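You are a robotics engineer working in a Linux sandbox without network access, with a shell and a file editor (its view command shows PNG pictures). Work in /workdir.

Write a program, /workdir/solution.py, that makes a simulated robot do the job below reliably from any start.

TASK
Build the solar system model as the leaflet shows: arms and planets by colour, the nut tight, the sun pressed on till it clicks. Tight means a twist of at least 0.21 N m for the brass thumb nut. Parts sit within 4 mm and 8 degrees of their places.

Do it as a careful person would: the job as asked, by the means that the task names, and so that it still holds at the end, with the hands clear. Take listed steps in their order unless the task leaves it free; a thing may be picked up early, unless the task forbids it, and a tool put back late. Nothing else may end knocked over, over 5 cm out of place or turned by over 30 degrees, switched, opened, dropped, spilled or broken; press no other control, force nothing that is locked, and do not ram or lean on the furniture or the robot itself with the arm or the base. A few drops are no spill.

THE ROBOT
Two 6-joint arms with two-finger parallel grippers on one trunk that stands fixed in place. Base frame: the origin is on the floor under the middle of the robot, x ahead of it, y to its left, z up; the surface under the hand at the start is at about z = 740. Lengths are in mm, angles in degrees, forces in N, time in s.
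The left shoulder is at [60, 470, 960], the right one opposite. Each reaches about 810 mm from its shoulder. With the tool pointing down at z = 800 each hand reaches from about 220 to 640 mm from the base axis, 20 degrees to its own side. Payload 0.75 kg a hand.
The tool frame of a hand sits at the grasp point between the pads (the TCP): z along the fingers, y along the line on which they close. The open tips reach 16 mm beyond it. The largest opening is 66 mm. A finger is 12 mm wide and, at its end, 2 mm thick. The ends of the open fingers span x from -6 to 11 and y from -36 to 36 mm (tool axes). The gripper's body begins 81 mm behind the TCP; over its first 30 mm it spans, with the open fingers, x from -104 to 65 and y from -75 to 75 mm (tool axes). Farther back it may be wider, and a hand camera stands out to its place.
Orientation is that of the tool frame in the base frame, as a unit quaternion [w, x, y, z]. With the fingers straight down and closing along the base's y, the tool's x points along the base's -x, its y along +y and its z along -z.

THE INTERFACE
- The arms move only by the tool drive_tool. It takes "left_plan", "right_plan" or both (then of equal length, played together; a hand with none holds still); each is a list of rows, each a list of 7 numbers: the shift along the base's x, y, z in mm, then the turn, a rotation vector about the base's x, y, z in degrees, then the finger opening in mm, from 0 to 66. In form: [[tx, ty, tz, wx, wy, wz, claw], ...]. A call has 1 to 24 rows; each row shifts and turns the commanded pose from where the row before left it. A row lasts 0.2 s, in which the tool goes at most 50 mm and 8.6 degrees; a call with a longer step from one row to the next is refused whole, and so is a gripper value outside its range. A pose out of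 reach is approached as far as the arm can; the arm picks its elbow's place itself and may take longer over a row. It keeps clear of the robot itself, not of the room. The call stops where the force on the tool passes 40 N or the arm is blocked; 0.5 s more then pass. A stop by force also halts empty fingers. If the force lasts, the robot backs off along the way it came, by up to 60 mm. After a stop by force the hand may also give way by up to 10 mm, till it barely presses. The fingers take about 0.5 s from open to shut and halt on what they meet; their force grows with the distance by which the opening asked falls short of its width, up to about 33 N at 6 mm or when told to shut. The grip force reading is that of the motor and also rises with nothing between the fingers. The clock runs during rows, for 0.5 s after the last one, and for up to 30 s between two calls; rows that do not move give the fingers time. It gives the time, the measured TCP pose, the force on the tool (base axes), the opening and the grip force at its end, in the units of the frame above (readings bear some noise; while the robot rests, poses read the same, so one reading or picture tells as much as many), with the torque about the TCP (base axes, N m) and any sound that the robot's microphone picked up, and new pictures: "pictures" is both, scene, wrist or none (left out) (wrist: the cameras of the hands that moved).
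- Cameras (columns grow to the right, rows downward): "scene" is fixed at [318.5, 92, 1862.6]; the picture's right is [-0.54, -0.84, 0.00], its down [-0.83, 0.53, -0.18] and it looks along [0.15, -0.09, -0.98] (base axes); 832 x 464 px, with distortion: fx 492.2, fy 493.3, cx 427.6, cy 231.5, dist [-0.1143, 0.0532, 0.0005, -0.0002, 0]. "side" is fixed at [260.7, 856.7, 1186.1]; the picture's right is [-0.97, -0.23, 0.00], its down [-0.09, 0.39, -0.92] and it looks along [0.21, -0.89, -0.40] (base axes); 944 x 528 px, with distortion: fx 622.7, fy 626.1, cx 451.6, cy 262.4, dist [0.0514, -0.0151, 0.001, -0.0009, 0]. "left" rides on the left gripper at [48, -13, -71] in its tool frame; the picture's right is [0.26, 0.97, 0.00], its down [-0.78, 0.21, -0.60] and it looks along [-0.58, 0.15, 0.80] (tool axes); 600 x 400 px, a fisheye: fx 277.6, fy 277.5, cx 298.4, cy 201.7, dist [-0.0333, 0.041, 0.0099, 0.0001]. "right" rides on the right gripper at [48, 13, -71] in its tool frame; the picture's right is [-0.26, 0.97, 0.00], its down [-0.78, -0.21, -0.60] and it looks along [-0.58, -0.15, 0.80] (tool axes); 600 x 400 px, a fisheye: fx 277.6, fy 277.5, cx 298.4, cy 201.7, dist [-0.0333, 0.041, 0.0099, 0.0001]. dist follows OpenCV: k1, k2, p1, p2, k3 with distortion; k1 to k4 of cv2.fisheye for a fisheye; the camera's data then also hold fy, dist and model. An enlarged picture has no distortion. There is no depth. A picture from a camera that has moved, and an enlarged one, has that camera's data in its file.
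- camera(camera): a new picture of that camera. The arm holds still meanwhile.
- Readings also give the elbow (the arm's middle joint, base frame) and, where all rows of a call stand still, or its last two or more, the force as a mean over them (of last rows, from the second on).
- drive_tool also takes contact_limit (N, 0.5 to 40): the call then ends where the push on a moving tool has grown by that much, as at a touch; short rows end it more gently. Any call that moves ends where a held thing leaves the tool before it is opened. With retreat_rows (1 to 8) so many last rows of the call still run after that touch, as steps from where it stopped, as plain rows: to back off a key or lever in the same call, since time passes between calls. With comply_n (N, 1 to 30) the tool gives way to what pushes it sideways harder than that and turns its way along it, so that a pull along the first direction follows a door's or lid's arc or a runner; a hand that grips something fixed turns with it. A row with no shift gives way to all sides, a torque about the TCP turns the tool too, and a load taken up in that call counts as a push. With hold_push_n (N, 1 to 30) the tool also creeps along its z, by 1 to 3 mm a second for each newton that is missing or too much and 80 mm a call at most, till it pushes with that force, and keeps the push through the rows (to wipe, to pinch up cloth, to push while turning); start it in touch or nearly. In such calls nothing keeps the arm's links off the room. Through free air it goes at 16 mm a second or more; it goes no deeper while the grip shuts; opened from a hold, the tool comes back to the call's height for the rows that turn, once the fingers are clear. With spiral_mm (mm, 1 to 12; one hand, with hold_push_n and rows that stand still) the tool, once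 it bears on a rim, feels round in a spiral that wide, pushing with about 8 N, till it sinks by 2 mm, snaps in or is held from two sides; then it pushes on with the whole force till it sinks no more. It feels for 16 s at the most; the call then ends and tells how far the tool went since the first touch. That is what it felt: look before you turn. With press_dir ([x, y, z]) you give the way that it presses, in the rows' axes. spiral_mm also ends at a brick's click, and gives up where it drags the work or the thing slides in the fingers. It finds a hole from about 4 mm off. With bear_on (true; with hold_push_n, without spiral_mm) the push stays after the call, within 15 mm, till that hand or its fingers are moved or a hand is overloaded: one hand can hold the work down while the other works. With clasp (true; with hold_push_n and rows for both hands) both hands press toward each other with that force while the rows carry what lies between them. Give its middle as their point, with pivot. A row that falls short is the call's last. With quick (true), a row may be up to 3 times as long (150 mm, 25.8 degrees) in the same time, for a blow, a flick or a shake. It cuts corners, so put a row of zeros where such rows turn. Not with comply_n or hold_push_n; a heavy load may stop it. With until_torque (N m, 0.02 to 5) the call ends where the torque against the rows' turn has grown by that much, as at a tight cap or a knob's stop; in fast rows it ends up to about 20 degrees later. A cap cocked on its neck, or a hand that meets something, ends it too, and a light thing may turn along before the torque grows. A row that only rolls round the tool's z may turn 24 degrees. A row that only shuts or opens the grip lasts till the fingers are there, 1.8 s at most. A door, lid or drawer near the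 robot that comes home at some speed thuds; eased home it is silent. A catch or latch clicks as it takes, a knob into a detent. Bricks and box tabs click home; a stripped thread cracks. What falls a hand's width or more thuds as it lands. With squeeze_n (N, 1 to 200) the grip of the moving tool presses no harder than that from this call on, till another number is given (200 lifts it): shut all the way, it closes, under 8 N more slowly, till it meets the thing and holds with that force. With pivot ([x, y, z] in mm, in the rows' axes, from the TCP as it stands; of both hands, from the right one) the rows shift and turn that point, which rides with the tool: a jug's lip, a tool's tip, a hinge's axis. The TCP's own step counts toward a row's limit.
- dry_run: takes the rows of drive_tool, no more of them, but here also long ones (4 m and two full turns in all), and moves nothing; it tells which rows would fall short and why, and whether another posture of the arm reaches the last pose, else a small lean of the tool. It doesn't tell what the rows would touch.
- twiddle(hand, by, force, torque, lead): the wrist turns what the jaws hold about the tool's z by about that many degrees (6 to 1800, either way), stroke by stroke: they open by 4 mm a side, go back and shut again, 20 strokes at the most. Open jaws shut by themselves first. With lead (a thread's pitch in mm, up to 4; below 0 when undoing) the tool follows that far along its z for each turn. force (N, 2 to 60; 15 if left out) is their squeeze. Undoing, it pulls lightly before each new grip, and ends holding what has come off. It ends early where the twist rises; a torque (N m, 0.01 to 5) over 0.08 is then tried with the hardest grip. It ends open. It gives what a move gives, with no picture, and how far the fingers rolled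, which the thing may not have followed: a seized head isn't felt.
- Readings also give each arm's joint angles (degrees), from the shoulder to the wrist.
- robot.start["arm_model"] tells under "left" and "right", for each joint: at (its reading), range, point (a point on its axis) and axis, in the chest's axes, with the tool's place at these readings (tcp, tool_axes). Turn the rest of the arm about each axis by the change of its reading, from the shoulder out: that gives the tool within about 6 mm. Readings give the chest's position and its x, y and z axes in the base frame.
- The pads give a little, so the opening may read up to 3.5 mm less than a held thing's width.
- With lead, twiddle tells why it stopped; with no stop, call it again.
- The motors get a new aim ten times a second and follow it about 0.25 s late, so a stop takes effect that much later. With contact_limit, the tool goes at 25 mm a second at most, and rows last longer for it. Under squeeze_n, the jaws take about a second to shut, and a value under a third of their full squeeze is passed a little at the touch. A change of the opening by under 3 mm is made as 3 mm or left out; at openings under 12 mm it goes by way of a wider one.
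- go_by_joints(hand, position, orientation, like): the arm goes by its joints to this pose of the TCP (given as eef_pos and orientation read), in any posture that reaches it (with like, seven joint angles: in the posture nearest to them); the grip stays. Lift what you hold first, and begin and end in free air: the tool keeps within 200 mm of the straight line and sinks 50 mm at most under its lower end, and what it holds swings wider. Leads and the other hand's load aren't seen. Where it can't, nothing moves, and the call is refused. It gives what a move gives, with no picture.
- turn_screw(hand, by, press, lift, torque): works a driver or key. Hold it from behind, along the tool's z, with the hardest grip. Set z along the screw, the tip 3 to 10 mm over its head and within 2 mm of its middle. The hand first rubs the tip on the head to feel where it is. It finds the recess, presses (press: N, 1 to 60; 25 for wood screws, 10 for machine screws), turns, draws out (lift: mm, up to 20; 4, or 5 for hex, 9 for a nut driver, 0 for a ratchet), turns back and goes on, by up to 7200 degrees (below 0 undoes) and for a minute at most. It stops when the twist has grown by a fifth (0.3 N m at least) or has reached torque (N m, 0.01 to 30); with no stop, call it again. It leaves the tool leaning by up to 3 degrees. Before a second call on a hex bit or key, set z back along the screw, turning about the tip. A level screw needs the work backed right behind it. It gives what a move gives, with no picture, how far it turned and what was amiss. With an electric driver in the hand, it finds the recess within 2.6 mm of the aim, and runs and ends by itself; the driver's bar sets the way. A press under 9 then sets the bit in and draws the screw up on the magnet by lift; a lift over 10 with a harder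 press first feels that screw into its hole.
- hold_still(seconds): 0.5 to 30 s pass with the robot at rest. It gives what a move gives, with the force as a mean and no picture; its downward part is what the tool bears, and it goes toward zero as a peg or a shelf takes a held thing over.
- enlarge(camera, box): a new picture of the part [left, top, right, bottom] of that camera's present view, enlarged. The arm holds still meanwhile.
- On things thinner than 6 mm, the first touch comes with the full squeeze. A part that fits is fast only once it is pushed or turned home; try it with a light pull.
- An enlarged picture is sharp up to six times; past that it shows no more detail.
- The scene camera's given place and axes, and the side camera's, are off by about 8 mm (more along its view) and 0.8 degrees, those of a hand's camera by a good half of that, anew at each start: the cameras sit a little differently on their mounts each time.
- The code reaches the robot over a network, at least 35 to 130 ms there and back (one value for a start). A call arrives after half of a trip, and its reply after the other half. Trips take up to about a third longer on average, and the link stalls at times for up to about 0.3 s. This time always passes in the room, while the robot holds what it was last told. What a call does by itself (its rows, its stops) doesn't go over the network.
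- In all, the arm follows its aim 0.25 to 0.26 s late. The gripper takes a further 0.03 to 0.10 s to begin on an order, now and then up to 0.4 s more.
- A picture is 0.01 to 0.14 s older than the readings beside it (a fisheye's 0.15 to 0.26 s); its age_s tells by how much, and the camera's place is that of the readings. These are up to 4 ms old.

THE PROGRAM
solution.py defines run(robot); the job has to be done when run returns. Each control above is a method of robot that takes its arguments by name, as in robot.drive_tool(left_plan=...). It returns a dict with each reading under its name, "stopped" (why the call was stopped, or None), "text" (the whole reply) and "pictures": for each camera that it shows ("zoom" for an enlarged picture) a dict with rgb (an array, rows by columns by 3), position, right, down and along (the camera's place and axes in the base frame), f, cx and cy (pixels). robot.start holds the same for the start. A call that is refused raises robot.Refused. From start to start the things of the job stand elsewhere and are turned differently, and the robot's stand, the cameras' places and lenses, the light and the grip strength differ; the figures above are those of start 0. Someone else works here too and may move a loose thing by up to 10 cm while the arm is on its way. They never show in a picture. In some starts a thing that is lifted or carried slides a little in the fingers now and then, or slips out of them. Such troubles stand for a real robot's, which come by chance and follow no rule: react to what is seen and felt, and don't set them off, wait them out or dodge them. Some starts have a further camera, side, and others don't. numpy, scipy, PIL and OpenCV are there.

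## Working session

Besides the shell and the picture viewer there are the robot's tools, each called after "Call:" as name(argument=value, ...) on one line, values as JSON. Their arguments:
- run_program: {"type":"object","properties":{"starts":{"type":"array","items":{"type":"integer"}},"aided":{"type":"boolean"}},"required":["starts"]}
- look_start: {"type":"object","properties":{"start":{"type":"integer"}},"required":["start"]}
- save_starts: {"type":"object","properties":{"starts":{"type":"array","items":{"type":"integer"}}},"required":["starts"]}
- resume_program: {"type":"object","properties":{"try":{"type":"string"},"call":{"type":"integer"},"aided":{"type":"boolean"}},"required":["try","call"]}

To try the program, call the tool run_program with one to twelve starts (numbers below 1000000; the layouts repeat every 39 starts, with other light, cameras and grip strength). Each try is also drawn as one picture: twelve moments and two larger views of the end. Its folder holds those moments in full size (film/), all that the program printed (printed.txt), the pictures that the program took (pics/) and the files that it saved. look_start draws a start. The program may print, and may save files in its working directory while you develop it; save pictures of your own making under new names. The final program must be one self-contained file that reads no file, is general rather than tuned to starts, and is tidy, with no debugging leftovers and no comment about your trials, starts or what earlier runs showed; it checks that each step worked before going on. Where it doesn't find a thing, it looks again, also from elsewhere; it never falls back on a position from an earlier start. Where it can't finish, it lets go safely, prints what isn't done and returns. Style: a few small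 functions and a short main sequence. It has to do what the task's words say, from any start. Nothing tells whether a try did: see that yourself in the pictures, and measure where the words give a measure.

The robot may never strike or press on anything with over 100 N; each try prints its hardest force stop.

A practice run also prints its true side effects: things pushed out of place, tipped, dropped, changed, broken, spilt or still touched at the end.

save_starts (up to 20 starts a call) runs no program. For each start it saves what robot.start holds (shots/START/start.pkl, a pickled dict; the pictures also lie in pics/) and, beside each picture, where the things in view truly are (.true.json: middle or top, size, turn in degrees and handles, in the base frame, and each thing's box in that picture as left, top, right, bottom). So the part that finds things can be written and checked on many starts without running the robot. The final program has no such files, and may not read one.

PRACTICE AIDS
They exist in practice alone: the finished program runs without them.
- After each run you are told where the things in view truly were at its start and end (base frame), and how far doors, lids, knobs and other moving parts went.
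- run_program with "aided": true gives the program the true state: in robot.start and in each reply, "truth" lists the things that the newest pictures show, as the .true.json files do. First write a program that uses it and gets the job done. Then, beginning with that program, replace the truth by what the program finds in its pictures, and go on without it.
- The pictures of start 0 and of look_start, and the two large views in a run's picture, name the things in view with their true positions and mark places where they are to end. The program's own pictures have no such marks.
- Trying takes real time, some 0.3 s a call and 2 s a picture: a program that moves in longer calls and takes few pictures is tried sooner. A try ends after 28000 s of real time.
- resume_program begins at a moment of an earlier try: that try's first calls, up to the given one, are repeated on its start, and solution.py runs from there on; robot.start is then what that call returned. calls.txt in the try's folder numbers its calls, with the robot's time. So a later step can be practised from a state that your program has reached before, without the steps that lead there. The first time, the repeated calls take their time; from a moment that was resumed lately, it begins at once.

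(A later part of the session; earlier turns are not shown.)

Call:
run_program(starts=[78,48,94,98,73,35,37,38,131,68,72])

```text
start 78: the program ran to its end; ended at 3803 s after 1728 calls; force stops 0; side effects: none; picture: runs/047_start78/film.png
truly, at the start (base frame, mm): solar system base middle [408.0, -4.0, 794.0], turned -12.0 degrees; mercury arm middle [385.0, 331.0, 757.0], turned 60.0 degrees; venus arm middle [600.0, 331.0, 757.0], turned 154.0 degrees; earth arm middle [323.0, 190.0, 757.0], turned 147.0 degrees; mars arm middle [507.0, 186.0, 771.0], turned -91.0 degrees; jupiter arm middle [489.0, 384.0, 758.0], turned -72.0 degrees; saturn arm middle [338.0, 341.0, 757.0], turned 114.0 degrees; uranus arm middle [584.0, 209.0, 771.0], turned -91.0 degrees; neptune arm middle [475.0, 147.0, 757.0], turned 147.0 degrees; mercury ball middle [470.0, -395.0, 767.0], turned 96.0 degrees; venus ball middle [526.0, -388.0, 770.0], turned -40.0 degrees; earth ball middle [578.0, -396.0, 771.0], turned 106.0 degrees; mars ball middle [449.0, -193.0, 758.0], turned 93.0 degrees; jupiter ball middle [375.0, -414.0, 781.0], turned 78.0 degrees; saturn ball middle [526.0, -305.0, 777.0], turned 160.0 degrees; uranus ball middle [440.0, -449.0, 774.0], turned -6.0 degrees
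truly, at the end (base frame, mm): solar system base middle [377.0, -66.0, 794.0], turned -7.0 degrees; mercury arm middle [327.0, -79.0, 784.0], turned -166.0 degrees; venus arm middle [348.0, -116.0, 784.0], turned -121.0 degrees; earth arm middle [394.0, -128.0, 784.0], turned -74.0 degrees; mars arm middle [439.0, -99.0, 784.0], turned -28.0 degrees; jupiter arm middle [452.0, -44.0, 784.0], turned 17.0 degrees; saturn arm middle [419.0, 10.0, 784.0], turned 61.0 degrees; uranus arm middle [352.0, 25.0, 784.0], turned 106.0 degrees; neptune arm middle [287.0, -16.0, 784.0], turned 151.0 degrees; mercury ball middle [307.0, -84.0, 806.0], turned 134.0 degrees; venus ball middle [334.0, -139.0, 809.0], turned -81.0 degrees; earth ball middle [403.0, -160.0, 810.0], turned 136.0 degrees; mars ball middle [475.0, -118.0, 808.0], turned 54.0 degrees; jupiter ball middle [498.0, -30.0, 820.0], turned -140.0 degrees; saturn ball middle [446.0, 59.0, 816.0], turned -96.0 degrees; uranus ball middle [334.0, 86.0, 813.0], turned -50.0 degrees
The model is built.

start 48: the program ran to its end; ended at 3599 s after 1608 calls; force stops 0; side effects: none; picture: runs/047_start48/film.png
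truly, at the start (base frame, mm): solar system base middle [474.0, -6.0, 794.0], turned -45.0 degrees; mercury arm middle [456.0, 388.0, 757.0], turned 98.0 degrees; venus arm middle [575.0, 431.0, 758.0], turned -178.0 degrees; earth arm middle [281.0, 194.0, 752.0], turned 148.0 degrees; mars arm middle [512.0, 224.0, 757.0], turned -149.0 degrees; jupiter arm middle [487.0, 377.0, 771.0], turned -99.0 degrees; saturn arm middle [303.0, 399.0, 764.0], turned 95.0 degrees; uranus arm middle [546.0, 250.0, 771.0], turned -99.0 degrees; neptune arm middle [395.0, 280.0, 771.0], turned -99.0 degrees; mercury ball middle [347.0, -325.0, 767.0], turned 119.0 degrees; venus ball middle [433.0, -350.0, 770.0], turned 110.0 degrees; earth ball middle [382.0, -367.0, 771.0], turned -3.0 degrees; mars ball middle [366.0, -241.0, 769.0], turned -161.0 degrees; jupiter ball middle [453.0, -275.0, 781.0], turned 46.0 degrees; saturn ball middle [306.0, -193.0, 766.0], turned 156.0 degrees; uranus ball middle [536.0, -294.0, 774.0], turned -129.0 degrees
truly, at the end (base frame, mm): solar system base middle [314.0, -66.0, 794.0], turned -43.0 degrees; mercury arm middle [266.0, -47.0, 784.0], turned 159.0 degrees; venus arm middle [261.0, -89.0, 784.0], turned -156.0 degrees; earth arm middle [292.0, -126.0, 784.0], turned -110.0 degrees; mars arm middle [343.0, -130.0, 784.0], turned -66.0 degrees; jupiter arm middle [388.0, -92.0, 784.0], turned -20.0 degrees; saturn arm middle [393.0, -29.0, 784.0], turned 25.0 degrees; uranus arm middle [347.0, 23.0, 784.0], turned 69.0 degrees; neptune arm middle [271.0, 28.0, 784.0], turned 114.0 degrees; mercury ball middle [246.0, -40.0, 806.0], turned -111.0 degrees; venus ball middle [236.0, -100.0, 809.0], turned -69.0 degrees;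 earth ball middle [280.0, -158.0, 810.0], turned 21.0 degrees; mars ball middle [359.0, -167.0, 808.0], turned -147.0 degrees; jupiter ball middle [433.0, -108.0, 820.0], turned -110.0 degrees; saturn ball middle [443.0, -6.0, 816.0], turned -85.0 degrees; uranus ball middle [369.0, 82.0, 813.0], turned -137.0 degrees
The model is built.

start 94: the program ran to its end; ended at 3610 s after 1581 calls; force stops 1, the hardest at 40 N; side effects: none; picture: runs/047_start94/film.png
truly, at the start (base frame, mm): solar system base middle [555.0, 33.0, 794.0], turned -151.0 degrees; mercury arm middle [490.0, 463.0, 757.0], turned 163.0 degrees; venus arm middle [571.0, 463.0, 757.0], turned -42.0 degrees; earth arm middle [328.0, 257.0, 757.0], turned 116.0 degrees; mars arm middle [522.0, 271.0, 771.0], turned -92.0 degrees; jupiter arm middle [527.0, 412.0, 771.0], turned -92.0 degrees; saturn arm middle [346.0, 426.0, 757.0], turned -1.0 degrees; uranus arm middle [583.0, 282.0, 757.0], turned 41.0 degrees; neptune arm middle [446.0, 306.0, 771.0], turned -92.0 degrees; mercury ball middle [469.0, -257.0, 767.0], turned -147.0 degrees; venus ball middle [526.0, -288.0, 770.0], turned -40.0 degrees; earth ball middle [464.0, -318.0, 771.0], turned -91.0 degrees; mars ball middle [345.0, -124.0, 758.0], turned 128.0 degrees; jupiter ball middle [389.0, -293.0, 781.0], turned 170.0 degrees; saturn ball middle [526.0, -205.0, 777.0], turned 160.0 degrees; uranus ball middle [447.0, -371.0, 774.0], turned -150.0 degrees
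truly, at the end (base frame, mm): solar system base middle [383.0, -51.0, 794.0], turned -143.0 degrees; mercury arm middle [409.0, -6.0, 784.0], turned 60.0 degrees; venus arm middle [368.0, 6.0, 784.0], turned 104.0 degrees; earth arm middle [327.0, -18.0, 784.0], turned 149.0 degrees; mars arm middle [314.0, -69.0, 784.0], turned -165.0 degrees; jupiter arm middle [343.0, -119.0, 784.0], turned -120.0 degrees; saturn arm middle [405.0, -134.0, 784.0], turned -74.0 degrees; uranus arm middle [465.0, -98.0, 784.0], turned -30.0 degrees; neptune arm middle [482.0, -24.0, 784.0], turned 15.0 degrees; mercury ball middle [419.0, 12.0, 806.0], turned 75.0 degrees; venus ball middle [361.0, 32.0, 809.0], turned 24.0 degrees; earth ball middle [299.0, 0.0, 810.0], turned 82.0 degrees; mars ball middle [275.0, -79.0, 808.0], turned 124.0 degrees; jupiter ball middle [319.0, -160.0, 820.0], turned -173.0 degrees; saturn ball middle [421.0, -188.0, 816.0], turned -51.0 degrees; uranus ball middle [519.0, -130.0, 813.0], turned -49.0 degrees
The model is built.

start 98: the program ran to its end; ended at 3225 s after 1409 calls; force stops 0; side effects: none; picture: runs/047_start98/film.png
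truly, at the start (base frame, mm): solar system base middle [546.0, -104.0, 794.0], turned 169.0 degrees; mercury arm middle [471.0, 311.0, 758.0], turned -106.0 degrees; venus arm middle [550.0, 248.0, 757.0], turned 96.0 degrees; earth arm middle [366.0, 107.0, 757.0], turned -148.0 degrees; mars arm middle [525.0, 115.0, 771.0], turned -89.0 degrees; jupiter arm middle [522.0, 255.0, 771.0], turned -89.0 degrees; saturn arm middle [382.0, 234.0, 757.0], turned 141.0 degrees; uranus arm middle [632.0, 212.0, 757.0], turned -114.0 degrees; neptune arm middle [475.0, 99.0, 758.0], turned 104.0 degrees; mercury ball middle [441.0, -392.0, 767.0], turned -169.0 degrees; venus ball middle [482.0, -410.0, 770.0], turned 87.0 degrees; earth ball middle [604.0, -401.0, 771.0], turned -114.0 degrees; mars ball middle [353.0, -190.0, 758.0], turned -12.0 degrees; jupiter ball middle [371.0, -399.0, 781.0], turned -109.0 degrees; saturn ball middle [344.0, -313.0, 777.0], turned 19.0 degrees; uranus ball middle [413.0, -511.0, 774.0], turned 128.0 degrees
truly, at the end (base frame, mm): solar system base middle [369.0, -48.0, 794.0], turned 167.0 degrees; mercury arm middle [420.0, -39.0, 784.0], turned 10.0 degrees; venus arm middle [403.0, 0.0, 784.0], turned 54.0 degrees; earth arm middle [358.0, 16.0, 784.0], turned 100.0 degrees; mars arm middle [311.0, -6.0, 784.0], turned 143.0 degrees; jupiter arm middle [291.0, -59.0, 784.0], turned -172.0 degrees; saturn arm middle [317.0, -118.0, 784.0], turned -127.0 degrees; uranus arm middle [384.0, -141.0, 784.0], turned -81.0 degrees; neptune arm middle [452.0, -108.0, 784.0], turned -35.0 degrees; mercury ball middle [440.0, -35.0, 806.0], turned 139.0 degrees; venus ball middle [418.0, 22.0, 809.0], turned 85.0 degrees; earth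 ball middle [353.0, 49.0, 810.0], turned -66.0 degrees; mars ball middle [279.0, 18.0, 808.0], turned 22.0 degrees; jupiter ball middle [244.0, -65.0, 820.0], turned -131.0 degrees; saturn ball middle [284.0, -162.0, 816.0], turned -155.0 degrees; uranus ball middle [394.0, -204.0, 813.0], turned 41.0 degrees
The model is built.

start 73: the program ran to its end; ended at 3422 s after 1513 calls; force stops 0; side effects: none; picture: runs/047_start73/film.png
truly, at the start (base frame, mm): solar system base middle [372.0, 1.0, 794.0], turned -63.0 degrees; mercury arm middle [429.0, 423.0, 757.0], turned -141.0 degrees; venus arm middle [512.0, 420.0, 757.0], turned 57.0 degrees; earth arm middle [298.0, 296.0, 757.0], turned -44.0 degrees; mars arm middle [528.0, 219.0, 757.0], turned 114.0 degrees; jupiter arm middle [489.0, 369.0, 771.0], turned -86.0 degrees; saturn arm middle [310.0, 394.0, 758.0], turned -109.0 degrees; uranus arm middle [598.0, 254.0, 757.0], turned 161.0 degrees; neptune arm middle [420.0, 254.0, 771.0], turned -86.0 degrees; mercury ball middle [438.0, -363.0, 767.0], turned -72.0 degrees; venus ball middle [565.0, -329.0, 770.0], turned 15.0 degrees; earth ball middle [410.0, -284.0, 771.0], turned 8.0 degrees; mars ball middle [293.0, -218.0, 769.0], turned -5.0 degrees; jupiter ball middle [311.0, -333.0, 781.0], turned 108.0 degrees; saturn ball middle [505.0, -221.0, 777.0], turned -26.0 degrees; uranus ball middle [389.0, -381.0, 774.0], turned 96.0 degrees
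truly, at the end (base frame, mm): solar system base middle [325.0, -57.0, 794.0], turned -66.0 degrees; mercury arm middle [288.0, -21.0, 784.0], turned 135.0 degrees; venus arm middle [267.0, -58.0, 784.0], turned 180.0 degrees; earth arm middle [280.0, -104.0, 784.0], turned -135.0 degrees; mars arm middle [327.0, -129.0, 784.0], turned -89.0 degrees; jupiter arm middle [383.0, -112.0, 784.0], turned -43.0 degrees; saturn arm middle [412.0, -55.0, 784.0], turned 1.0 degrees; uranus arm middle [390.0, 12.0, 784.0], turned 47.0 degrees; neptune arm middle [323.0, 45.0, 784.0], turned 92.0 degrees; mercury ball middle [274.0, -7.0, 806.0], turned 10.0 degrees; venus ball middle [241.0, -58.0, 809.0], turned -97.0 degrees; earth ball middle [257.0, -127.0, 810.0], turned 28.0 degrees; mars ball middle [328.0, -168.0, 808.0], turned -55.0 degrees; jupiter ball middle [418.0, -144.0, 820.0], turned -50.0 degrees; saturn ball middle [468.0, -54.0, 816.0], turned -28.0 degrees; uranus ball middle [434.0, 58.0, 813.0], turned -70.0 degrees
The model is built.

start 35: the program ran to its end; ended at 3774 s after 1667 calls; force stops 0; side effects: none; picture: runs/047_start35/film.png
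truly, at the start (base frame, mm): solar system base middle [475.0, 80.0, 794.0], turned 46.0 degrees; mercury arm middle [505.0, 504.0, 757.0], turned -140.0 degrees; venus arm middle [642.0, 484.0, 757.0], turned -58.0 degrees; earth arm middle [344.0, 294.0, 758.0], turned 46.0 degrees; mars arm middle [496.0, 396.0, 757.0], turned -20.0 degrees; jupiter arm middle [545.0, 470.0, 771.0], turned -91.0 degrees; saturn arm middle [349.0, 501.0, 757.0], turned 55.0 degrees; uranus arm middle [655.0, 366.0, 758.0], turned -121.0 degrees; neptune arm middle [466.0, 363.0, 771.0], turned -91.0 degrees; mercury ball middle [492.0, -268.0, 767.0], turned 143.0 degrees; venus ball middle [554.0, -235.0, 770.0], turned -1.0 degrees; earth ball middle [602.0, -244.0, 771.0], turned 9.0 degrees; mars ball middle [349.0, -92.0, 758.0], turned -75.0 degrees; jupiter ball middle [427.0, -232.0, 781.0], turned -40.0 degrees; saturn ball middle [414.0, -87.0, 766.0], turned 123.0 degrees; uranus ball middle [353.0, -220.0, 774.0], turned 146.0 degrees
truly, at the end (base frame, mm): solar system base middle [402.0, -11.0, 794.0], turned 39.0 degrees; mercury arm middle [378.0, -56.0, 784.0], turned -118.0 degrees; venus arm middle [419.0, -67.0, 784.0], turned -73.0 degrees; earth arm middle [459.0, -42.0, 784.0], turned -28.0 degrees; mars arm middle [471.0, 8.0, 784.0], turned 15.0 degrees; jupiter arm middle [440.0, 58.0, 784.0], turned 62.0 degrees; saturn arm middle [378.0, 72.0, 784.0], turned 107.0 degrees; uranus arm middle [319.0, 33.0, 784.0], turned 152.0 degrees; neptune arm middle [304.0, -41.0, 784.0], turned -163.0 degrees; mercury ball middle [368.0, -74.0, 806.0], turned -149.0 degrees; venus ball middle [427.0, -93.0, 809.0], turned 27.0 degrees; earth ball middle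 [489.0, -57.0, 810.0], turned 58.0 degrees; mars ball middle [509.0, 19.0, 808.0], turned -13.0 degrees; jupiter ball middle [463.0, 100.0, 820.0], turned -128.0 degrees; saturn ball middle [362.0, 126.0, 816.0], turned 180.0 degrees; uranus ball middle [262.0, 63.0, 813.0], turned 19.0 degrees
The model is built.

start 37: the program ran to its end; ended at 3961 s after 1709 calls; force stops 0; side effects: none; picture: runs/047_start37/film.png
truly, at the start (base frame, mm): solar system base middle [419.0, 5.0, 794.0], turned -91.0 degrees; mercury arm middle [376.0, 388.0, 757.0], turned 108.0 degrees; venus arm middle [618.0, 443.0, 746.0], turned 117.0 degrees; earth arm middle [334.0, 179.0, 757.0], turned 29.0 degrees; mars arm middle [443.0, 231.0, 757.0], turned 23.0 degrees; jupiter arm middle [534.0, 372.0, 757.0], turned -112.0 degrees; saturn arm middle [301.0, 433.0, 757.0], turned 58.0 degrees; uranus arm middle [559.0, 251.0, 771.0], turned -91.0 degrees; neptune arm middle [405.0, 261.0, 771.0], turned -91.0 degrees; mercury ball middle [424.0, -360.0, 767.0], turned 126.0 degrees; venus ball middle [409.0, -318.0, 770.0], turned -105.0 degrees; earth ball middle [548.0, -278.0, 771.0], turned -175.0 degrees; mars ball middle [311.0, -125.0, 758.0], turned -22.0 degrees; jupiter ball middle [333.0, -302.0, 781.0], turned 61.0 degrees; saturn ball middle [418.0, -221.0, 777.0], turned 4.0 degrees; uranus ball middle [397.0, -421.0, 774.0], turned -150.0 degrees
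truly, at the end (base frame, mm): solar system base middle [311.0, -46.0, 794.0], turned -100.0 degrees; mercury arm middle [300.0, 5.0, 784.0], turned 102.0 degrees; venus arm middle [262.0, -15.0, 784.0], turned 149.0 degrees; earth arm middle [248.0, -61.0, 784.0], turned -166.0 degrees; mars arm middle [273.0, -105.0, 784.0], turned -123.0 degrees; jupiter arm middle [329.0, -122.0, 784.0], turned -77.0 degrees; saturn arm middle [385.0, -92.0, 784.0], turned -33.0 degrees; uranus arm middle [404.0, -24.0, 784.0], turned 13.0 degrees; neptune arm middle [366.0, 41.0, 784.0], turned 58.0 degrees; mercury ball middle [296.0, 25.0, 806.0], turned -30.0 degrees; venus ball middle [239.0, -1.0, 809.0], turned -96.0 degrees; earth ball middle [216.0, -69.0, 810.0], turned -128.0 degrees; mars ball middle [251.0, -139.0, 808.0], turned 5.0 degrees; jupiter ball middle [339.0, -169.0, 820.0], turned -31.0 degrees; saturn ball middle [431.0, -122.0, 816.0], turned -14.0 degrees; uranus ball middle [466.0, -10.0, 813.0], turned 158.0 degrees
The model is built.

start 38: the program ran to its end; ended at 3454 s after 1526 calls; force stops 0; side effects: none; picture: runs/047_start38/film.png
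truly, at the start (base frame, mm): solar system base middle [499.0, -37.0, 794.0], turned 53.0 degrees; mercury arm middle [418.0, 393.0, 757.0], turned 55.0 degrees; venus arm middle [580.0, 414.0, 757.0], turned -37.0 degrees; earth arm middle [356.0, 235.0, 757.0], turned 133.0 degrees; mars arm middle [481.0, 217.0, 771.0], turned 36.0 degrees; jupiter arm middle [437.0, 437.0, 757.0], turned 135.0 degrees; saturn arm middle [345.0, 419.0, 757.0], turned -130.0 degrees; uranus arm middle [554.0, 331.0, 757.0], turned -175.0 degrees; neptune arm middle [398.0, 282.0, 771.0], turned -87.0 degrees; mercury ball middle [386.0, -295.0, 767.0], turned 63.0 degrees; venus ball middle [444.0, -309.0, 770.0], turned 88.0 degrees; earth ball middle [483.0, -312.0, 771.0], turned 179.0 degrees; mars ball middle [286.0, -112.0, 758.0], turned 59.0 degrees; jupiter ball middle [328.0, -332.0, 781.0], turned 110.0 degrees; saturn ball middle [326.0, -186.0, 766.0], turned -161.0 degrees; uranus ball middle [406.0, -416.0, 774.0], turned -150.0 degrees
truly, at the end (base frame, mm): solar system base middle [380.0, -67.0, 794.0], turned 41.0 degrees; mercury arm middle [357.0, -113.0, 784.0], turned -116.0 degrees; venus arm middle [399.0, -122.0, 784.0], turned -71.0 degrees; earth arm middle [438.0, -96.0, 784.0], turned -26.0 degrees; mars arm middle [447.0, -44.0, 784.0], turned 20.0 degrees; jupiter arm middle [414.0, 3.0, 784.0], turned 65.0 degrees; saturn arm middle [352.0, 15.0, 784.0], turned 109.0 degrees; uranus arm middle [295.0, -25.0, 784.0], turned 153.0 degrees; neptune arm middle [282.0, -100.0, 784.0], turned -162.0 degrees; mercury ball middle [348.0, -132.0, 806.0], turned -153.0 degrees; venus ball middle [407.0, -148.0, 809.0], turned 126.0 degrees; earth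 ball middle [468.0, -110.0, 810.0], turned 135.0 degrees; mars ball middle [484.0, -30.0, 808.0], turned -165.0 degrees; jupiter ball middle [435.0, 47.0, 820.0], turned -77.0 degrees; saturn ball middle [334.0, 67.0, 816.0], turned 66.0 degrees; uranus ball middle [238.0, 3.0, 813.0], turned 6.0 degrees
The model is built.

start 131: the program ran to its end; ended at 3613 s after 1580 calls; force stops 0; side effects: none; picture: runs/047_start131/film.png
truly, at the start (base frame, mm): solar system base middle [520.0, 78.0, 794.0], turned -105.0 degrees; mercury arm middle [407.0, 507.0, 757.0], turned 10.0 degrees; venus arm middle [563.0, 536.0, 758.0], turned -104.0 degrees; earth arm middle [318.0, 264.0, 756.0], turned -72.0 degrees; mars arm middle [529.0, 407.0, 757.0], turned -180.0 degrees; jupiter arm middle [479.0, 483.0, 771.0], turned -84.0 degrees; saturn arm middle [368.0, 498.0, 758.0], turned -91.0 degrees; uranus arm middle [566.0, 374.0, 771.0], turned -84.0 degrees; neptune arm middle [412.0, 367.0, 771.0], turned -84.0 degrees; mercury ball middle [426.0, -259.0, 767.0], turned 92.0 degrees; venus ball middle [506.0, -231.0, 770.0], turned -75.0 degrees; earth ball middle [555.0, -238.0, 771.0], turned 10.0 degrees; mars ball middle [323.0, -87.0, 758.0], turned -2.0 degrees; jupiter ball middle [336.0, -247.0, 781.0], turned -15.0 degrees; saturn ball middle [287.0, 53.0, 766.0], turned -85.0 degrees; uranus ball middle [397.0, -321.0, 774.0], turned -150.0 degrees
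truly, at the end (base frame, mm): solar system base middle [323.0, -9.0, 794.0], turned -102.0 degrees; mercury arm middle [314.0, 42.0, 784.0], turned 100.0 degrees; venus arm middle [275.0, 24.0, 784.0], turned 144.0 degrees; earth arm middle [259.0, -20.0, 784.0], turned -171.0 degrees; mars arm middle [283.0, -68.0, 784.0], turned -124.0 degrees; jupiter arm middle [337.0, -87.0, 784.0], turned -79.0 degrees; saturn arm middle [394.0, -59.0, 784.0], turned -35.0 degrees; uranus arm middle [416.0, 8.0, 784.0], turned 11.0 degrees; neptune arm middle [381.0, 75.0, 784.0], turned 55.0 degrees; mercury ball middle [310.0, 61.0, 806.0], turned -135.0 degrees; venus ball middle [253.0, 40.0, 809.0], turned 178.0 degrees; earth ball middle [226.0, -26.0, 810.0], turned 53.0 degrees; mars ball middle [261.0, -101.0, 808.0], turned -29.0 degrees; jupiter ball middle [347.0, -133.0, 820.0], turned -42.0 degrees; saturn ball middle [439.0, -91.0, 816.0], turned -175.0 degrees; uranus ball middle [478.0, 20.0, 813.0], turned -39.0 degrees
The model is built.

start 68: the program ran to its end; ended at 3420 s after 1576 calls; force stops 1, the hardest at 40 N; side effects: none; picture: runs/047_start68/film.png
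truly, at the start (base frame, mm): solar system base middle [551.0, -36.0, 794.0], turned 2.0 degrees; mercury arm middle [430.0, 389.0, 757.0], turned 28.0 degrees; venus arm middle [637.0, 394.0, 757.0], turned -30.0 degrees; earth arm middle [343.0, 294.0, 757.0], turned -114.0 degrees; mars arm middle [495.0, 190.0, 757.0], turned 67.0 degrees; jupiter arm middle [498.0, 419.0, 757.0], turned 178.0 degrees; saturn arm middle [378.0, 414.0, 757.0], turned -86.0 degrees; uranus arm middle [571.0, 309.0, 757.0], turned 59.0 degrees; neptune arm middle [452.0, 260.0, 771.0], turned -85.0 degrees; mercury ball middle [467.0, -281.0, 767.0], turned 140.0 degrees; venus ball middle [549.0, -327.0, 770.0], turned -117.0 degrees; earth ball middle [605.0, -338.0, 771.0], turned 10.0 degrees; mars ball middle [400.0, -187.0, 758.0], turned 123.0 degrees; jupiter ball middle [430.0, -346.0, 781.0], turned 142.0 degrees; saturn ball middle [384.0, -254.0, 777.0], turned 21.0 degrees; uranus ball middle [447.0, -421.0, 774.0], turned -150.0 degrees
truly, at the end (base frame, mm): solar system base middle [437.0, -68.0, 794.0], turned -22.0 degrees; mercury arm middle [385.0, -69.0, 784.0], turned -179.0 degrees; venus arm middle [397.0, -110.0, 784.0], turned -134.0 degrees; earth arm middle [439.0, -133.0, 784.0], turned -88.0 degrees; mars arm middle [488.0, -118.0, 784.0], turned -44.0 degrees; jupiter arm middle [516.0, -67.0, 784.0], turned 1.0 degrees; saturn arm middle [497.0, -5.0, 784.0], turned 47.0 degrees; uranus arm middle [435.0, 26.0, 784.0], turned 91.0 degrees; neptune arm middle [364.0, 4.0, 784.0], turned 135.0 degrees; mercury ball middle [365.0, -69.0, 806.0], turned 141.0 degrees; venus ball middle [378.0, -129.0, 809.0], turned -94.0 degrees; earth ball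 middle [440.0, -166.0, 810.0], turned 90.0 degrees; mars ball middle [516.0, -146.0, 808.0], turned 28.0 degrees; jupiter ball middle [563.0, -66.0, 820.0], turned 101.0 degrees; saturn ball middle [535.0, 35.0, 816.0], turned -39.0 degrees; uranus ball middle [434.0, 90.0, 813.0], turned 18.0 degrees
The model is built.

start 72: the program ran to its end; ended at 3597 s after 1533 calls; force stops 0; side effects: none; picture: runs/047_start72/film.png
truly, at the start (base frame, mm): solar system base middle [539.0, -72.0, 794.0], turned 177.0 degrees; mercury arm middle [507.0, 345.0, 758.0], turned -88.0 degrees; venus arm middle [615.0, 300.0, 757.0], turned 78.0 degrees; earth arm middle [413.0, 126.0, 757.0], turned 8.0 degrees; mars arm middle [625.0, 136.0, 757.0], turned -88.0 degrees; jupiter arm middle [567.0, 299.0, 771.0], turned -88.0 degrees; saturn arm middle [389.0, 371.0, 754.0], turned -146.0 degrees; uranus arm middle [681.0, 167.0, 757.0], turned 84.0 degrees; neptune arm middle [494.0, 187.0, 771.0], turned -88.0 degrees; mercury ball middle [535.0, -412.0, 767.0], turned -180.0 degrees; venus ball middle [575.0, -370.0, 770.0], turned 18.0 degrees; earth ball middle [637.0, -387.0, 771.0], turned -53.0 degrees; mars ball middle [399.0, -207.0, 758.0], turned -90.0 degrees; jupiter ball middle [476.0, -344.0, 781.0], turned 160.0 degrees; saturn ball middle [564.0, -243.0, 766.0], turned -57.0 degrees; uranus ball middle [497.0, -471.0, 774.0], turned -150.0 degrees
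truly, at the end (base frame, mm): solar system base middle [415.0, -100.0, 794.0], turned 164.0 degrees; mercury arm middle [466.0, -94.0, 784.0], turned 7.0 degrees; venus arm middle [451.0, -55.0, 784.0], turned 51.0 degrees; earth arm middle [408.0, -36.0, 784.0], turned 96.0 degrees; mars arm middle [359.0, -56.0, 784.0], turned 141.0 degrees; jupiter arm middle [336.0, -107.0, 784.0], turned -175.0 degrees; saturn arm middle [360.0, -168.0, 784.0], turned -129.0 degrees; uranus arm middle [425.0, -194.0, 784.0], turned -84.0 degrees; neptune arm middle [495.0, -164.0, 784.0], turned -38.0 degrees; mercury ball middle [487.0, -92.0, 806.0], turned 33.0 degrees; venus ball middle [468.0, -34.0, 809.0], turned 160.0 degrees; earth ball middle [405.0, -3.0, 810.0], turned 12.0 degrees; mars ball middle [328.0, -30.0, 808.0], turned 19.0 degrees; jupiter ball middle [289.0, -111.0, 820.0], turned -70.0 degrees; saturn ball middle [325.0, -210.0, 816.0], turned -40.0 degrees; uranus ball middle [432.0, -257.0, 813.0], turned -83.0 degrees
The model is built.
```

```bash
cd /workdir; cp -r src src_bak_047; for s in runs/047_start*; do echo "== $s snaps: $(grep -c 'heard: snap' $s/log.txt) maxtwist $(grep ' twist ' $s/log.txt | awk '{print $5}' | sort -g | tail -3 | tr '\n' ' ')"; grep "TROUBLE\|force on\|thud\|crack" $s/log.txt | cut -c1-170; tail -1 $s/log.txt; done
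```

```text
== runs/047_start131 snaps: 1 maxtwist 0.26 0.37 0.38 
[6149 c1580 t3612] END cpu 894.34 rss 315
== runs/047_start35 snaps: 1 maxtwist 0.44 0.45 0.46 
[5868 c1479 t3509] TROUBLE the ring is no longer where it was
[6369 c1667 t3774] END cpu 882.58 rss 310
== runs/047_start37 snaps: 1 maxtwist 0.41 0.41 0.44 
[1584 c491 t1177] TROUBLE the venus arm has shifted in the fingers
[4479 c1211 t2789] TROUBLE the earth arm is not where it was
[4764 c1247 t2895] TROUBLE the earth does not sit in its place
[5077 c1297 t3044] TROUBLE the venus arm is not where it was
[6759 c1709 t3959] END cpu 924.88 rss 284
== runs/047_start38 snaps: 1 maxtwist 0.26 0.27 0.29 
[908 c291 t731] TROUBLE the base slipped out of the right hand
[5866 c1526 t3453] END cpu 798.03 rss 268
== runs/047_start48 snaps: 1 maxtwist 0.31 0.32 0.33 
[6176 c1608 t3599] END cpu 860.77 rss 272
== runs/047_start68 snaps: 1 maxtwist 0.17 0.19 0.26 
[816 c258 t634] REPLY drive_tool stopped in row 4 (right hand): the force on the tool passed its limit at 40 N (the readings are from after the stop); the commanded pose 
[1485 c478 t1096] TROUBLE no hand can bring the mercury arm to its place
[1749 c554 t1260] TROUBLE the neptune arm is no longer where it was
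[1793 c569 t1296] TROUBLE the neptune arm is no longer where it was
[3701 c1095 t2341] TROUBLE the sun slipped out of the right hand
[5805 c1576 t3419] END cpu 737.04 rss 288
== runs/047_start72 snaps: 1 maxtwist 0.41 0.43 0.43 
[1000 c317 t803] TROUBLE the base slipped out of the right hand
[1877 c547 t1343] TROUBLE no hand can bring the mercury arm to its place
[3877 c1058 t2485] TROUBLE the sun slipped out of the right hand
[6104 c1533 t3596] END cpu 875.68 rss 307
== runs/047_start73 snaps: 1 maxtwist 0.36 0.36 0.44 
[56 c26 t54] TROUBLE the left camera does not make out the base
[3818 c1093 t2435] TROUBLE the earth has shifted in the fingers
[3917 c1114 t2499] TROUBLE the earth has shifted in the fingers
[5759 c1513 t3421] END cpu 807.74 rss 285
== runs/047_start78 snaps: 1 maxtwist 0.27 0.27 0.28 
[4167 c1131 t2416] TROUBLE the sun has shifted in the fingers
[4319 c1152 t2482] TROUBLE the left hand has no free way
[5040 c1303 t2841] REPLY drive_tool None heard: thud
[5738 c1426 t3169] TROUBLE the left hand has no free way
[6848 c1728 t3801] END cpu 816.10 rss 288
== runs/047_start94 snaps: 1 maxtwist 0.22 0.23 0.31 
[965 c320 t789] REPLY drive_tool stopped in row 4 (left hand): the force on the tool passed its limit at 40 N (the readings are from after the stop); the commanded pose i
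[1176 c391 t934] TROUBLE the mars arm does not sit in its place
[6087 c1581 t3610] END cpu 827.33 rss 292
== runs/047_start98 snaps: 1 maxtwist 0.35 0.37 0.37 
[5707 c1409 t3224] END cpu 796.36 rss 330
```

```bash
cd /workdir && ls runs/047_start94 | grep -v "^v[0-9]\|^state"; ls runs/047_start94/film | head -20; grep -h "REPLY" runs/047*/log.txt | sed 's/^\[[^]]*\] //; s/row [0-9]*/row/; s/[-0-9.]\+/N/g' | cut -c1-150 | sort | uniq -c | sort -rn | head -20
```

```text
calls.txt
film
film.png
log.txt
pics
printed.txt
solution.py
swings.pkl
00_0s.png
01_74s.png
02_172s.png
03_384s.png
04_750s.png
05_1042s.png
06_1434s.png
07_1887s.png
08_2577s.png
09_3042s.png
10_3558s.png
11_3610s.png
     14 REPLY drive_tool stopped in row (right hand): the torque grew by the amount asked; the commanded pose is now the measured one stopped in row N (right 
     11 REPLY drive_tool None heard: snap
      5 REPLY drive_tool None the right tool went since the first touch: [N, N, N]
      4 REPLY drive_tool stopped in row (right hand): the held thing left the tool; the commanded pose is now the measured one stopped in row N (right hand): 
      4 REPLY drive_tool stopped in row (right hand): it sank and bears again, or is held from two sides; the commanded pose is now the measured one the right
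      2 REPLY drive_tool stopped in row (left hand): the torque grew by the amount asked; the commanded pose is now the measured one stopped in row N (left ha
      1 REPLY drive_tool stopped in row (right hand): the force on the tool passed its limit at N N (the readings are from after the stop); the commanded pose
      1 REPLY drive_tool stopped in row (left hand): the force on the tool passed its limit at N N (the readings are from after the stop); the commanded pose 
      1 REPLY drive_tool None heard: thud
```

```bash
cd /workdir && W=150 ./lv 047_start68 2020 2300 'pic|  arm|support|stem|grip nut' | tail -52; echo; W=150 ./lv 047_start94 2100 2560 'pic|  arm|support|stem' | grep -B3 -A3 twist | tail -60
```

```text
2135 stroke 131.10 0.11 [2.7 -7.2 15.5] 1.22 28.90
2150 REPLY drive_tool stopped in row 16 (right hand): the torque grew by the amount asked
2150 stroke -55.40 -0.08 [1.9 -1.6 19.3] 2.77 28.40
2160 twist 0.11 -144.90 28.60 [0.1 0 ]
2161 twist 0.16 -142.70 28.60 [0 0.]
2163 twist 0.12 -140.60 28.60 [0.1 0.2]
2164 twist 0.12 -139.00 28.60 [0.1 0.2]
2165 twist 0.07 -136.80 28.60 [0.1 0.2]
2167 twist 0.07 -134.70 28.60 [0 0.3]
2168 twist 0.06 -132.80 28.60 [0 0.4]
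2170 twist 0.08 -130.60 28.60 [0 0.3]
2171 twist 0.12 -128.90 28.60 [0 0.4]
2172 stroke -129.50 -0.07 [2.4 -2.7 17.7] 2.01 28.60
2181 twist 0.07 -143.50 28.70 [0.1 0.1]
2182 twist 0.11 -141.70 28.70 [0.1 0.2]
2184 twist 0.06 -139.60 28.70 [0 0.3]
2185 twist 0.11 -137.40 28.70 [0.1 0.5]
2186 twist 0.10 -135.50 28.70 [-0.1 0.6]
2188 twist 0.12 -133.70 28.70 [-0.2 0.6]
2189 twist 0.11 -131.40 28.70 [-0.2 0.8]
2190 twist 0.07 -129.40 28.70 [-0.2 0.9]
2192 twist 0.04 -127.40 28.70 [-0.2 1 ]
2193 stroke -128.20 -0.05 [1.5 -1.9 17.5] 2.22 28.70
2213 REPLY drive_tool stopped in row 7 (right hand): the torque grew by the amount asked
2213 stroke 32.50 -0.06 [1.3 -7.2 15.3] 5.60 28.40
2224 twist -0.05 -142.80 27.00 [0.2 -0.5]
2226 twist 0.08 -141.00 26.90 [0.6 -0.8]
2227 twist -0.00 -138.90 26.40 [1.1 -1 ]
2228 twist 0.07 -137.10 26.20 [1.5 -1.1]
2230 twist 0.12 -135.40 26.00 [1.9 -1.3]
2231 twist 0.19 -133.60 25.80 [2.1 -1.5]
2232 twist 0.26 -131.80 25.80 [2.3 -2 ]
2233 stroke -132.20 0.02 [6.6 -10 17.8] 0.74 25.80
2239 twist 0.04 -143.80 27.00 [0.2 -0.3]
2241 twist -0.00 -142.10 26.90 [0.5 -0.4]
2242 twist -0.06 -139.60 26.20 [0.9 -0.6]
2243 twist -0.02 -137.90 25.80 [1.3 -0.8]
2245 twist 0.06 -136.00 25.70 [1.8 -1.2]
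2246 twist 0.13 -134.30 25.30 [2 -1.4]
2247 twist 0.02 -131.90 25.00 [2.4 -1.7]
2249 twist 0.16 -130.60 24.80 [2.6 -1.9]
2250 stroke -130.70 -0.05 [9.8 -9.9 18.3] 0.56 24.80
2255 twist 0.16 -144.40 28.10 [0.1 0 ]
2256 twist 0.17 -142.40 28.10 [0.2 -0.2]
2257 twist 0.04 -139.20 27.70 [0.8 -0.7]
2259 twist 0.16 -137.70 27.50 [1.4 -0.7]
2260 twist 0.12 -135.60 27.40 [1.9 -0.9]
2262 twist 0.12 -133.40 27.00 [2.4 -1.3]
2263 twist 0.16 -131.70 26.90 [2.7 -1.5]
2264 stroke -132.50 0.05 [8.8 -8.8 17.8] 0.71 26.50
2287 locate base 0.11 [-5.7 -16 0 0 0 -12.2]
2296 locate base 0.66 [1.6 -8.9 0 0 0 -3.8]

2283 REPLY drive_tool stopped in row 3 (right hand): the torque grew by the amount asked
2283 stroke -139.20 -0.19 [0.6 0 19 ] 0.44 28.30
2287 grip nut [0.2 0 19.2] 0.41 28.80
2288 twist 0.05 -144.80 28.60 [0.2 0 ]
2290 twist 0.04 -142.80 28.30 [0.6 0 ]
2291 twist 0.14 -140.90 28.30 [0.2 -0.1]
2292 twist 0.12 -138.90 28.30 [0.2 -0.1]
2294 twist 0.17 -137.50 28.30 [0.4 0 ]
2295 twist 0.20 -135.30 28.30 [0.1 -0.1]
2296 twist 0.21 -133.30 28.30 [0.2 0 ]
2298 twist 0.19 -131.30 28.30 [0.2 -0.1]
2299 twist 0.17 -129.40 28.30 [0.1 -0.1]
2300 stroke -129.30 -0.05 [0.3 -0.1 19.2] 0.63 28.30
2305 grip nut [0.5 0.2 19.3] 0.41 29.10
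2306 twist 0.18 -145.20 29.10 [0 -0.]
2307 twist 0.21 -143.00 29.10 [0.4 0 ]
2309 twist 0.21 -141.10 29.10 [0.2 -0.1]
2310 twist 0.14 -138.90 29.10 [0.5 -0.1]
2312 twist 0.18 -136.70 28.80 [0 -0.2]
2313 twist 0.06 -134.20 28.60 [0.6 -0.2]
2314 twist 0.12 -132.60 28.30 [0.6 -0.3]
2316 twist 0.11 -130.30 28.30 [0.6 -0.3]
2317 twist 0.16 -128.60 28.30 [0.3 -0.3]
2318 stroke -128.60 -0.13 [0.8 -0.1 19.3] 0.63 28.30
2322 grip nut [0.5 0.4 19.5] 0.37 29.10
2324 twist 0.17 -145.50 29.10 [-0.1 0 ]
2325 twist 0.31 -143.80 29.10 [0 0.]
2326 twist 0.22 -141.50 29.10 [-0.4 -0.1]
2328 twist 0.21 -139.60 29.10 [-0.4 -0.1]
2329 twist 0.23 -137.30 29.10 [0 -0.]
2330 twist 0.19 -135.10 29.10 [-0.4 -0.1]
2332 twist 0.19 -133.00 29.10 [-0.2 -0.1]
2333 twist 0.06 -130.20 28.60 [0.3 -0.2]
2335 twist 0.08 -128.40 28.30 [0.8 -0.4]
2336 stroke -128.60 -0.18 [1.3 0 19.6] 0.51 28.30
2344 locate base 0.46 [-0.4 0.7 0 0 0 -14.1]
2350 locate base 0.59 [-0.4 0.6 0 0 0 -14.4]
```

```bash
cd /workdir && W=260 ./lv 047_start68 600 660 'pic|  arm|support|stem'; echo;  W=260 ./lv 047_start94 750 820 'pic|  arm|support|stem'; echo; W=160 ./lv 047_start78 2780 2860 '  arm|support|stem'; echo; W=160 ./lv 047_start68 2300 2375 '  arm|support|stem|pic'; echo; W=160 ./lv 047_start72 2430 2520 '  arm|support|stem|pic'
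```

```text
614 locate neptune 2 0.65 [527.4 -170.2 768.9] 0 0.67
631 gap 7.70 8.00 [-1 -1.1 -1 -1.9 0.3 -0.1]
634 REPLY drive_tool stopped in row 4 (right hand): the force on the tool passed its limit at 40 N (the readings are from after the stop)
647 locate base 0.72 [0.4 5.4 0 0 0 -17.3]
647 dragged [24.4 -10 0 ] -176.48
660 locate mars arm 2 0.35 [480 194.8 756.3] 90 0.10
660 PLAN mars arm 1007 7.50 (left c1.9 p[47 0 5.] w10.0 z[-0.1 -1 0 ] lean4 o20.0) (right c2.8 p[9 0 5.] w12.0 z[0 0 -1.] lean1 o22.0)

754 set down sun [353.9 -490.2 765 ] 56 [0 0.1 3.1 -0.1 0.3 0.1]
765 locate sun 2 0.55 [354 -490.4 763.9] 58 1.14
787 gap 7.60 8.00 [-1.1 0.4 -1.5 0.7 0.1 0.7]
789 REPLY drive_tool stopped in row 4 (left hand): the force on the tool passed its limit at 40 N (the readings are from after the stop)
808 locate base 0.70 [0.1 -2.2 0 0 0 20.4]
808 dragged [14.6 8.4 0 ] 73.69
819 locate mars arm 2 0.27 [516.2 269.3 770.2] 0 0.41

2795 pic 233 right
2795 pic 234 left
2795 measure 0.43 [-0.3 0.6 1.1 -1.3 -0.2 0 ] [0 -2.6 28.6] 1
2801 pic 235 left
2801 measure 0.44 [0.2 0.7 1.3 -1.1 -0.3 0 ] [-0.1 -2.7 28.4] 2
2801 leeway 8
2811 hover 0.72 [0.2 -0.2 1 ]
2812 entry [0.2 0.4 -7 ]
2814 pushed [1.4 1.7 -4 ]
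2814 pic 236 right
2814 pic 237 left
2814 measure 0.36 [-0.7 -0.2 3 -1 1.1 0 ] [-0.4 0.3 -0.7] 1
2814 let go [7, 9, 12]
2822 pic 238 left
2822 pic 239 right
2822 CHECK earth 0.60 [-0.3 0.2 -0.6 0.2 0.2 0 ]
2822 STATE earth
2826 pic 240 right
2831 pic 241 right
2831 locate venus 2 0.33 [530.5 -374.7 776.6] 0 0.27
2841 REPLY drive_tool None heard: thud
2841 pic 242 right
2841 locate venus 3 0.34 [530.6 -374.8 776.7] 0 0.18
2841 PLAN venus 603 0.97 (right c0.5 p[0 0 0.] w24.0 z[0 0 -1.] lean3 o42.0) (right c0.5 p[0 0 0.] w24.0 z[0 0 -1.] lean3 o34.0)

2304 seen rise nut 0.34 [0 -0.1 -0.3 0.3 -0.4 26.1]
2315 locate sun 2 0.61 [603.9 -220.1 777.3] 89 0.14
2315 PLAN sun 556 5.25 (right c2.0 p[0 0 0.] w56.4 z[0.8 -0.6 -0.3] lean29 o66.0) (right c3.7 p[0 0 0.] w56.4 z[0.8 -0.6 -0.3] lean72 o66.0)
2334 last look 0.68 [-0.1 -0.3 0.3 -0.2 0 0 ]
2337 close in [-0.4 -1.2 0.1 -0.4 0.1 0.2]
2338 gap 54.40 56.40 [-1.5 -1.9 0.4 -0.4 0.1 -0.4]
2341 REPLY drive_tool stopped in row 1 (right hand): the held thing left the tool
2341 TROUBLE the sun slipped out of the right hand
2350 locate base 0.63 [0.5 0.1 0 0 0 0.2]
2358 locate sun 2 0.59 [619.6 -231.5 777.4] 69 25.40
2358 PLAN sun 554 4.47 (right c1.6 p[0 0 0.] w56.4 z[-0.6 -0.7 -0.4] lean18 o66.0) (right c3.3 p[0 0 0.] w56.4 z[-0.6 -0.7 -0.4] lean68 o66.0)

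2437 locate sun 2 0.66 [670.1 -174 766.4] 58 0.17
2437 PLAN sun 1107 7.12 (right c2.5 p[0 0 0.] w56.4 z[0.7 -0.8 0.1] lean43 o66.0) (left c1.9 p[0 0 0.] w56.4 z[-0.6 0.2 -0.8] lean39 o66.0)
2472 last look 0.76 [0 0.2 0.1 0 0.2 -0.1]
2477 close in [1.6 1.4 0.7 0.1 -0.1 -0.3]
2481 gap 53.80 56.40 [1.4 0.1 1.7 1.3 -0.5 0.4]
2485 REPLY drive_tool stopped in row 5 (right hand): the held thing left the tool
2485 TROUBLE the sun slipped out of the right hand
2496 locate base 0.55 [-0.3 -0.1 0 0 0 0.3]
2504 locate sun 2 0.00 [673.4 -171.8 760.1] 60 0.27
```

```bash
cd /workdir && cat > tmp/tw.py <<'EOF'
import glob,re,sys
import numpy as np
for d in sorted(glob.glob('runs/%s_start*'%sys.argv[1])):
    L=open(d+'/log.txt').read().split('\n'); series=[]; cur=[]; hold=''; last=0
    for i,l in enumerate(L):
        if 'nut holds' in l: hold=re.sub(r'\s+',' ',l[l.index('(')+1:].split(' ')[0]+' '+l[l.index(') (')+2:])
        if '] twist' in l: w=l.split(']')[1].split(); cur.append((float(w[1]),float(w[3]))); last=i
        elif cur and 'REPLY' not in l: series.append(cur); cur=[]
    if not series: continue
    after=[l for l in L[last:last+14] if 'locate base' in l][-1].split('[')[-1]
    print(d[5:],hold,'moved',re.sub(r'\s+',' ',after))
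    for s in series[-3:]: print('     ',' '.join('%3d'%round(100*x[0]) for x in s).ljust(37),'gap',s[0][1],max(x[1] for x in s),s[-1][1])
EOF
python3 tmp/tw.py 04[67]
```

```text
046_start202 right (left c3.1 p[110. 0. 5.] w12 z[-0.5 0. -0.9] lean29 o28) (-145, 275) moved -1.9 -2.9 0. 0. 0. -2.1]
       15  20  14  16  18  24  28  27       gap 28.4 28.4 27.6
       24  41  11  23  19  18  21           gap 28.4 28.6 27.6
       29  37  11  20  17  18  23  25       gap 28.4 28.4 27.2
046_start30 right (left c5.9 p[53. 0. 5.] w12 z[-0.7 0. -0.7] lean48 o28) (-145, 275) moved -5.5 -2.5 0. 0. 0. -4.4]
       11  18  12  24  25  29  31  26  33   gap 28.1 28.1 27.7
        0   1  10  11  17  36  44  46  45   gap 25.8 25.8 25.1
      -16  -5  -7   0  -3                   gap 26.6 26.6 25.1
046_start31 right (left c4.7 p[66. 0. 5.] w12 z[-0.7 0. -0.7] lean48 o28) (-145, 275) moved  0.7 -0.8 0. 0. 0. -1.4]
       26  31  30  30  37  39  50  46  47   gap 28.2 28.2 28.2
       27  30  21  13   3  16  28  38  46   gap 28.9 28.9 28.2
       26  25  19  20  12  15  17  18  33   gap 29.1 29.1 28.2
046_start32 right (left c5.5 p[66. 0. 5.] w12 z[-0.9 0. -0.5] lean59 o28) (-145, 275) moved -0.1 -0. 0. 0. 0. -0.1]
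       20  24  27  26  25  35  26  37  30   gap 28.2 28.2 28.2
       21  21   8  10   8  21  29  25  38   gap 28.8 28.8 28.2
       16  25  20  16   5   6  22  22  31   gap 29.1 29.1 28.2
046_start62 right (left c2.4 p[142. 0. 5.] w12 z[-0.2 0. -1. ] lean12 o28) (-145, 275) moved  2.4 -2. 0. 0. 0. -0.4]
        2   2   5   4   4   6  12   8  15   gap 28.3 28.3 28.3
        6   7   8   9   8  13  14  14  14   gap 29.2 29.2 29.2
       24  25  25  30  30  38  37  34  32   gap 28.3 28.8 28.8
046_start64 right (left c3.0 p[126. 0. 5.] w12 z[-0.3 0. -1. ] lean17 o28) (-145, 275) moved -1.2 -4.2 0. 0. 0. -1.7]
       20  32  28  13  20  22  32  33  35   gap 29.0 29.0 28.1
       30  30  15   8  14  21  27  25  31   gap 29.0 29.0 28.1
       13  15  11  16  28  33  34  39       gap 28.7 28.7 27.8
046_start65 right (left c2.4 p[142. 0. 5.] w12 z[-0.2 0. -1. ] lean11 o28) (-145, 275) moved -1.8 -1.3 0. 0. 0. 1. ]
        5  11   5  10  10   5   7  16  15   gap 28.6 28.6 28.3
       14  14  17  16  19  17  23  24  20   gap 28.3 28.3 28.3
       18  19  12  -1  14  16  17  26  18   gap 28.9 28.9 28.2
046_start66 right (left c3.2 p[126. 0. 5.] w12 z[-0.6 0. -0.8] lean35 o28) (-145, 275) moved -0.1 0.1 0. 0. 0. -0.5]
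       20  25  24  28  13   9   7  12  25   gap 28.9 28.9 28.1
       34  35  34   9   9  14  17  27  29   gap 28.9 28.9 28.1
       23  35  32  32  29  23   3  15  25   gap 28.9 28.9 28.1
046_start92 left (right c3.5 p[94. 0. 5.] w12 z[-0.6 0. -0.8] lean36 o28) (-145, 275) moved -1. -0.6 0. 0. 0. -1.1]
       15  17  29  28  27  28  37  30  34   gap 28.3 28.3 28.3
       25  32  27  27   8   8  19  19  29   gap 29.0 29.0 28.2
       24  32  30  29  20   7   4  24  35   gap 29.0 29.0 28.2
047_start131 left (right c3.5 p[94. 0. 5.] w12 z[-0.6 0. -0.8] lean36 o28) (-145, 275) moved -0.9 5.9 0. 0. 0. -1.3]
       26  38  37   9   6   9  13  18  24   gap 28.5 28.5 27.7
      -13  -8   4   5  12  15               gap 26.9 26.9 25.7
       -2  14  -1  11  11                   gap 27.7 27.7 26.5
047_start35 right (left c2.8 p[126. 0. 5.] w12 z[-0.3 0. -1. ] lean17 o28) (-145, 275) moved  3.3 -2.8 0. 0. 0. -4.3]
       21  24  31  31  32  33  13  22  20   gap 28.9 29.0 28.3
       27  36  35  35  45  46  44  42  37   gap 28.5 28.9 28.9
        9   8  23  31  39  36  41  39  38   gap 28.3 28.3 28.3
047_start37 right (left c2.2 p[142. 0. 5.] w12 z[-0.2 0. -1. ] lean11 o28) (-145, 275) moved -3.7 -4. 0. 0. 0. -4.6]
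       21  30  31  30  25  41  41  44  41   gap 28.1 28.3 28.3
       14  20  30  26  35  39  40  10       gap 28.3 28.3 27.6
       12  18  27  37  37  29  30           gap 27.6 27.6 27.0
047_start38 right (left c3.6 p[94. 0. 5.] w12 z[-0.6 0. -0.8] lean36 o28) (-145, 275) moved -0.9 -2. 0. 0. 0. -1.5]
       22  18  13  13   4  10  19  20  29   gap 28.8 28.8 28.2
       13  23  19  -1   4   7  15  13  10   gap 29.1 29.1 28.2
       26  25  27  23   3  12   9  12  18   gap 28.8 29.1 28.2
047_start48 right (left c2.6 p[126. 0. 5.] w12 z[-0.4 0. -0.9] lean23 o28) (-145, 275) moved -1.9 -1.7 0. 0. 0. -5.4]
       25  24  22  27  27  26  25  29  28   gap 28.8 28.8 28.8
       11  19  27  29  30  27  27  31  32   gap 28.2 28.2 28.1
       10  15  14  20  22  28  31  28  33   gap 28.6 28.6 28.1
047_start68 right (left c2.6 p[142. 0. 5.] w12 z[-0.3 0. -1. ] lean18 o28) (-145, 275) moved  1.6 -8.9 0. 0. 0. -3.8]
       -5   8   0   7  12  19  26           gap 27.0 27.0 25.8
        4   0  -6  -2   6  13   2  16       gap 27.0 27.0 24.8
       16  17   4  16  12  12  16           gap 28.1 28.1 26.9
047_start72 right (left c4.9 p[66. 0. 5.] w12 z[-0.7 0. -0.7] lean48 o28) (-145, 275) moved  0. -0.1 0. 0. 0. -0. ]
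       18  25  28  33  33  41  43  43  40   gap 28.1 28.5 28.5
       15   6   6   4  12  22  20  30  37   gap 28.9 28.9 28.5
       -3  -2   8  13  18  12  17  25  15   gap 28.5 28.5 28.1
047_start73 right (left c2.3 p[142. 0. 5.] w12 z[-0.2 0. -1. ] lean12 o28) (-145, 275) moved -0.2 -3. 0. 0. 0. -2.6]
       11  22  19  23  31  30  36  36  44   gap 28.1 28.1 28.1
        6   9  23  24  23  31  35  35  35   gap 28.5 28.5 28.1
        8  23  25  24  26  34  35  27  36   gap 28.5 28.5 28.1
047_start78 right (left c2.9 p[126. 0. 5.] w12 z[-0.4 0. -0.9] lean24 o28) (-145, 275) moved  4.9 -4.9 0. 0. 0. -0.3]
        5  14  13  16  18  23  21  27  25   gap 28.2 28.2 28.2
       11  16  23  16   4   3  14  16  25   gap 28.9 28.9 28.2
       19  28  24  27  18  15  10   9  13   gap 28.9 28.9 28.6
047_start94 right (left cinf p[40. 0. 5.] w12 z[ 0.4 0. -0.9] lean-1 oNone) (-145, 275) moved  -0.4 0.6 0. 0. 0. -14.4]
        5   4  14  12  17  20  21  19  17   gap 28.6 28.6 28.3
       18  21  21  14  18   6  12  11  16   gap 29.1 29.1 28.3
       17  31  22  21  23  19  19   6   8   gap 29.1 29.1 28.3
047_start98 right (left c4.9 p[66. 0. 5.] w12 z[-0.7 0. -0.7] lean48 o28) (-145, 275) moved  1. -3.1 0. 0. 0. -0.2]
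       13  14  14  20  15  37  37  35  35   gap 28.1 28.1 28.1
        5   8   7  14  24  29  28  29  28   gap 28.5 28.5 28.1
       14  12  -7   7  13   4  25  20  21   gap 28.9 28.9 28.1
```

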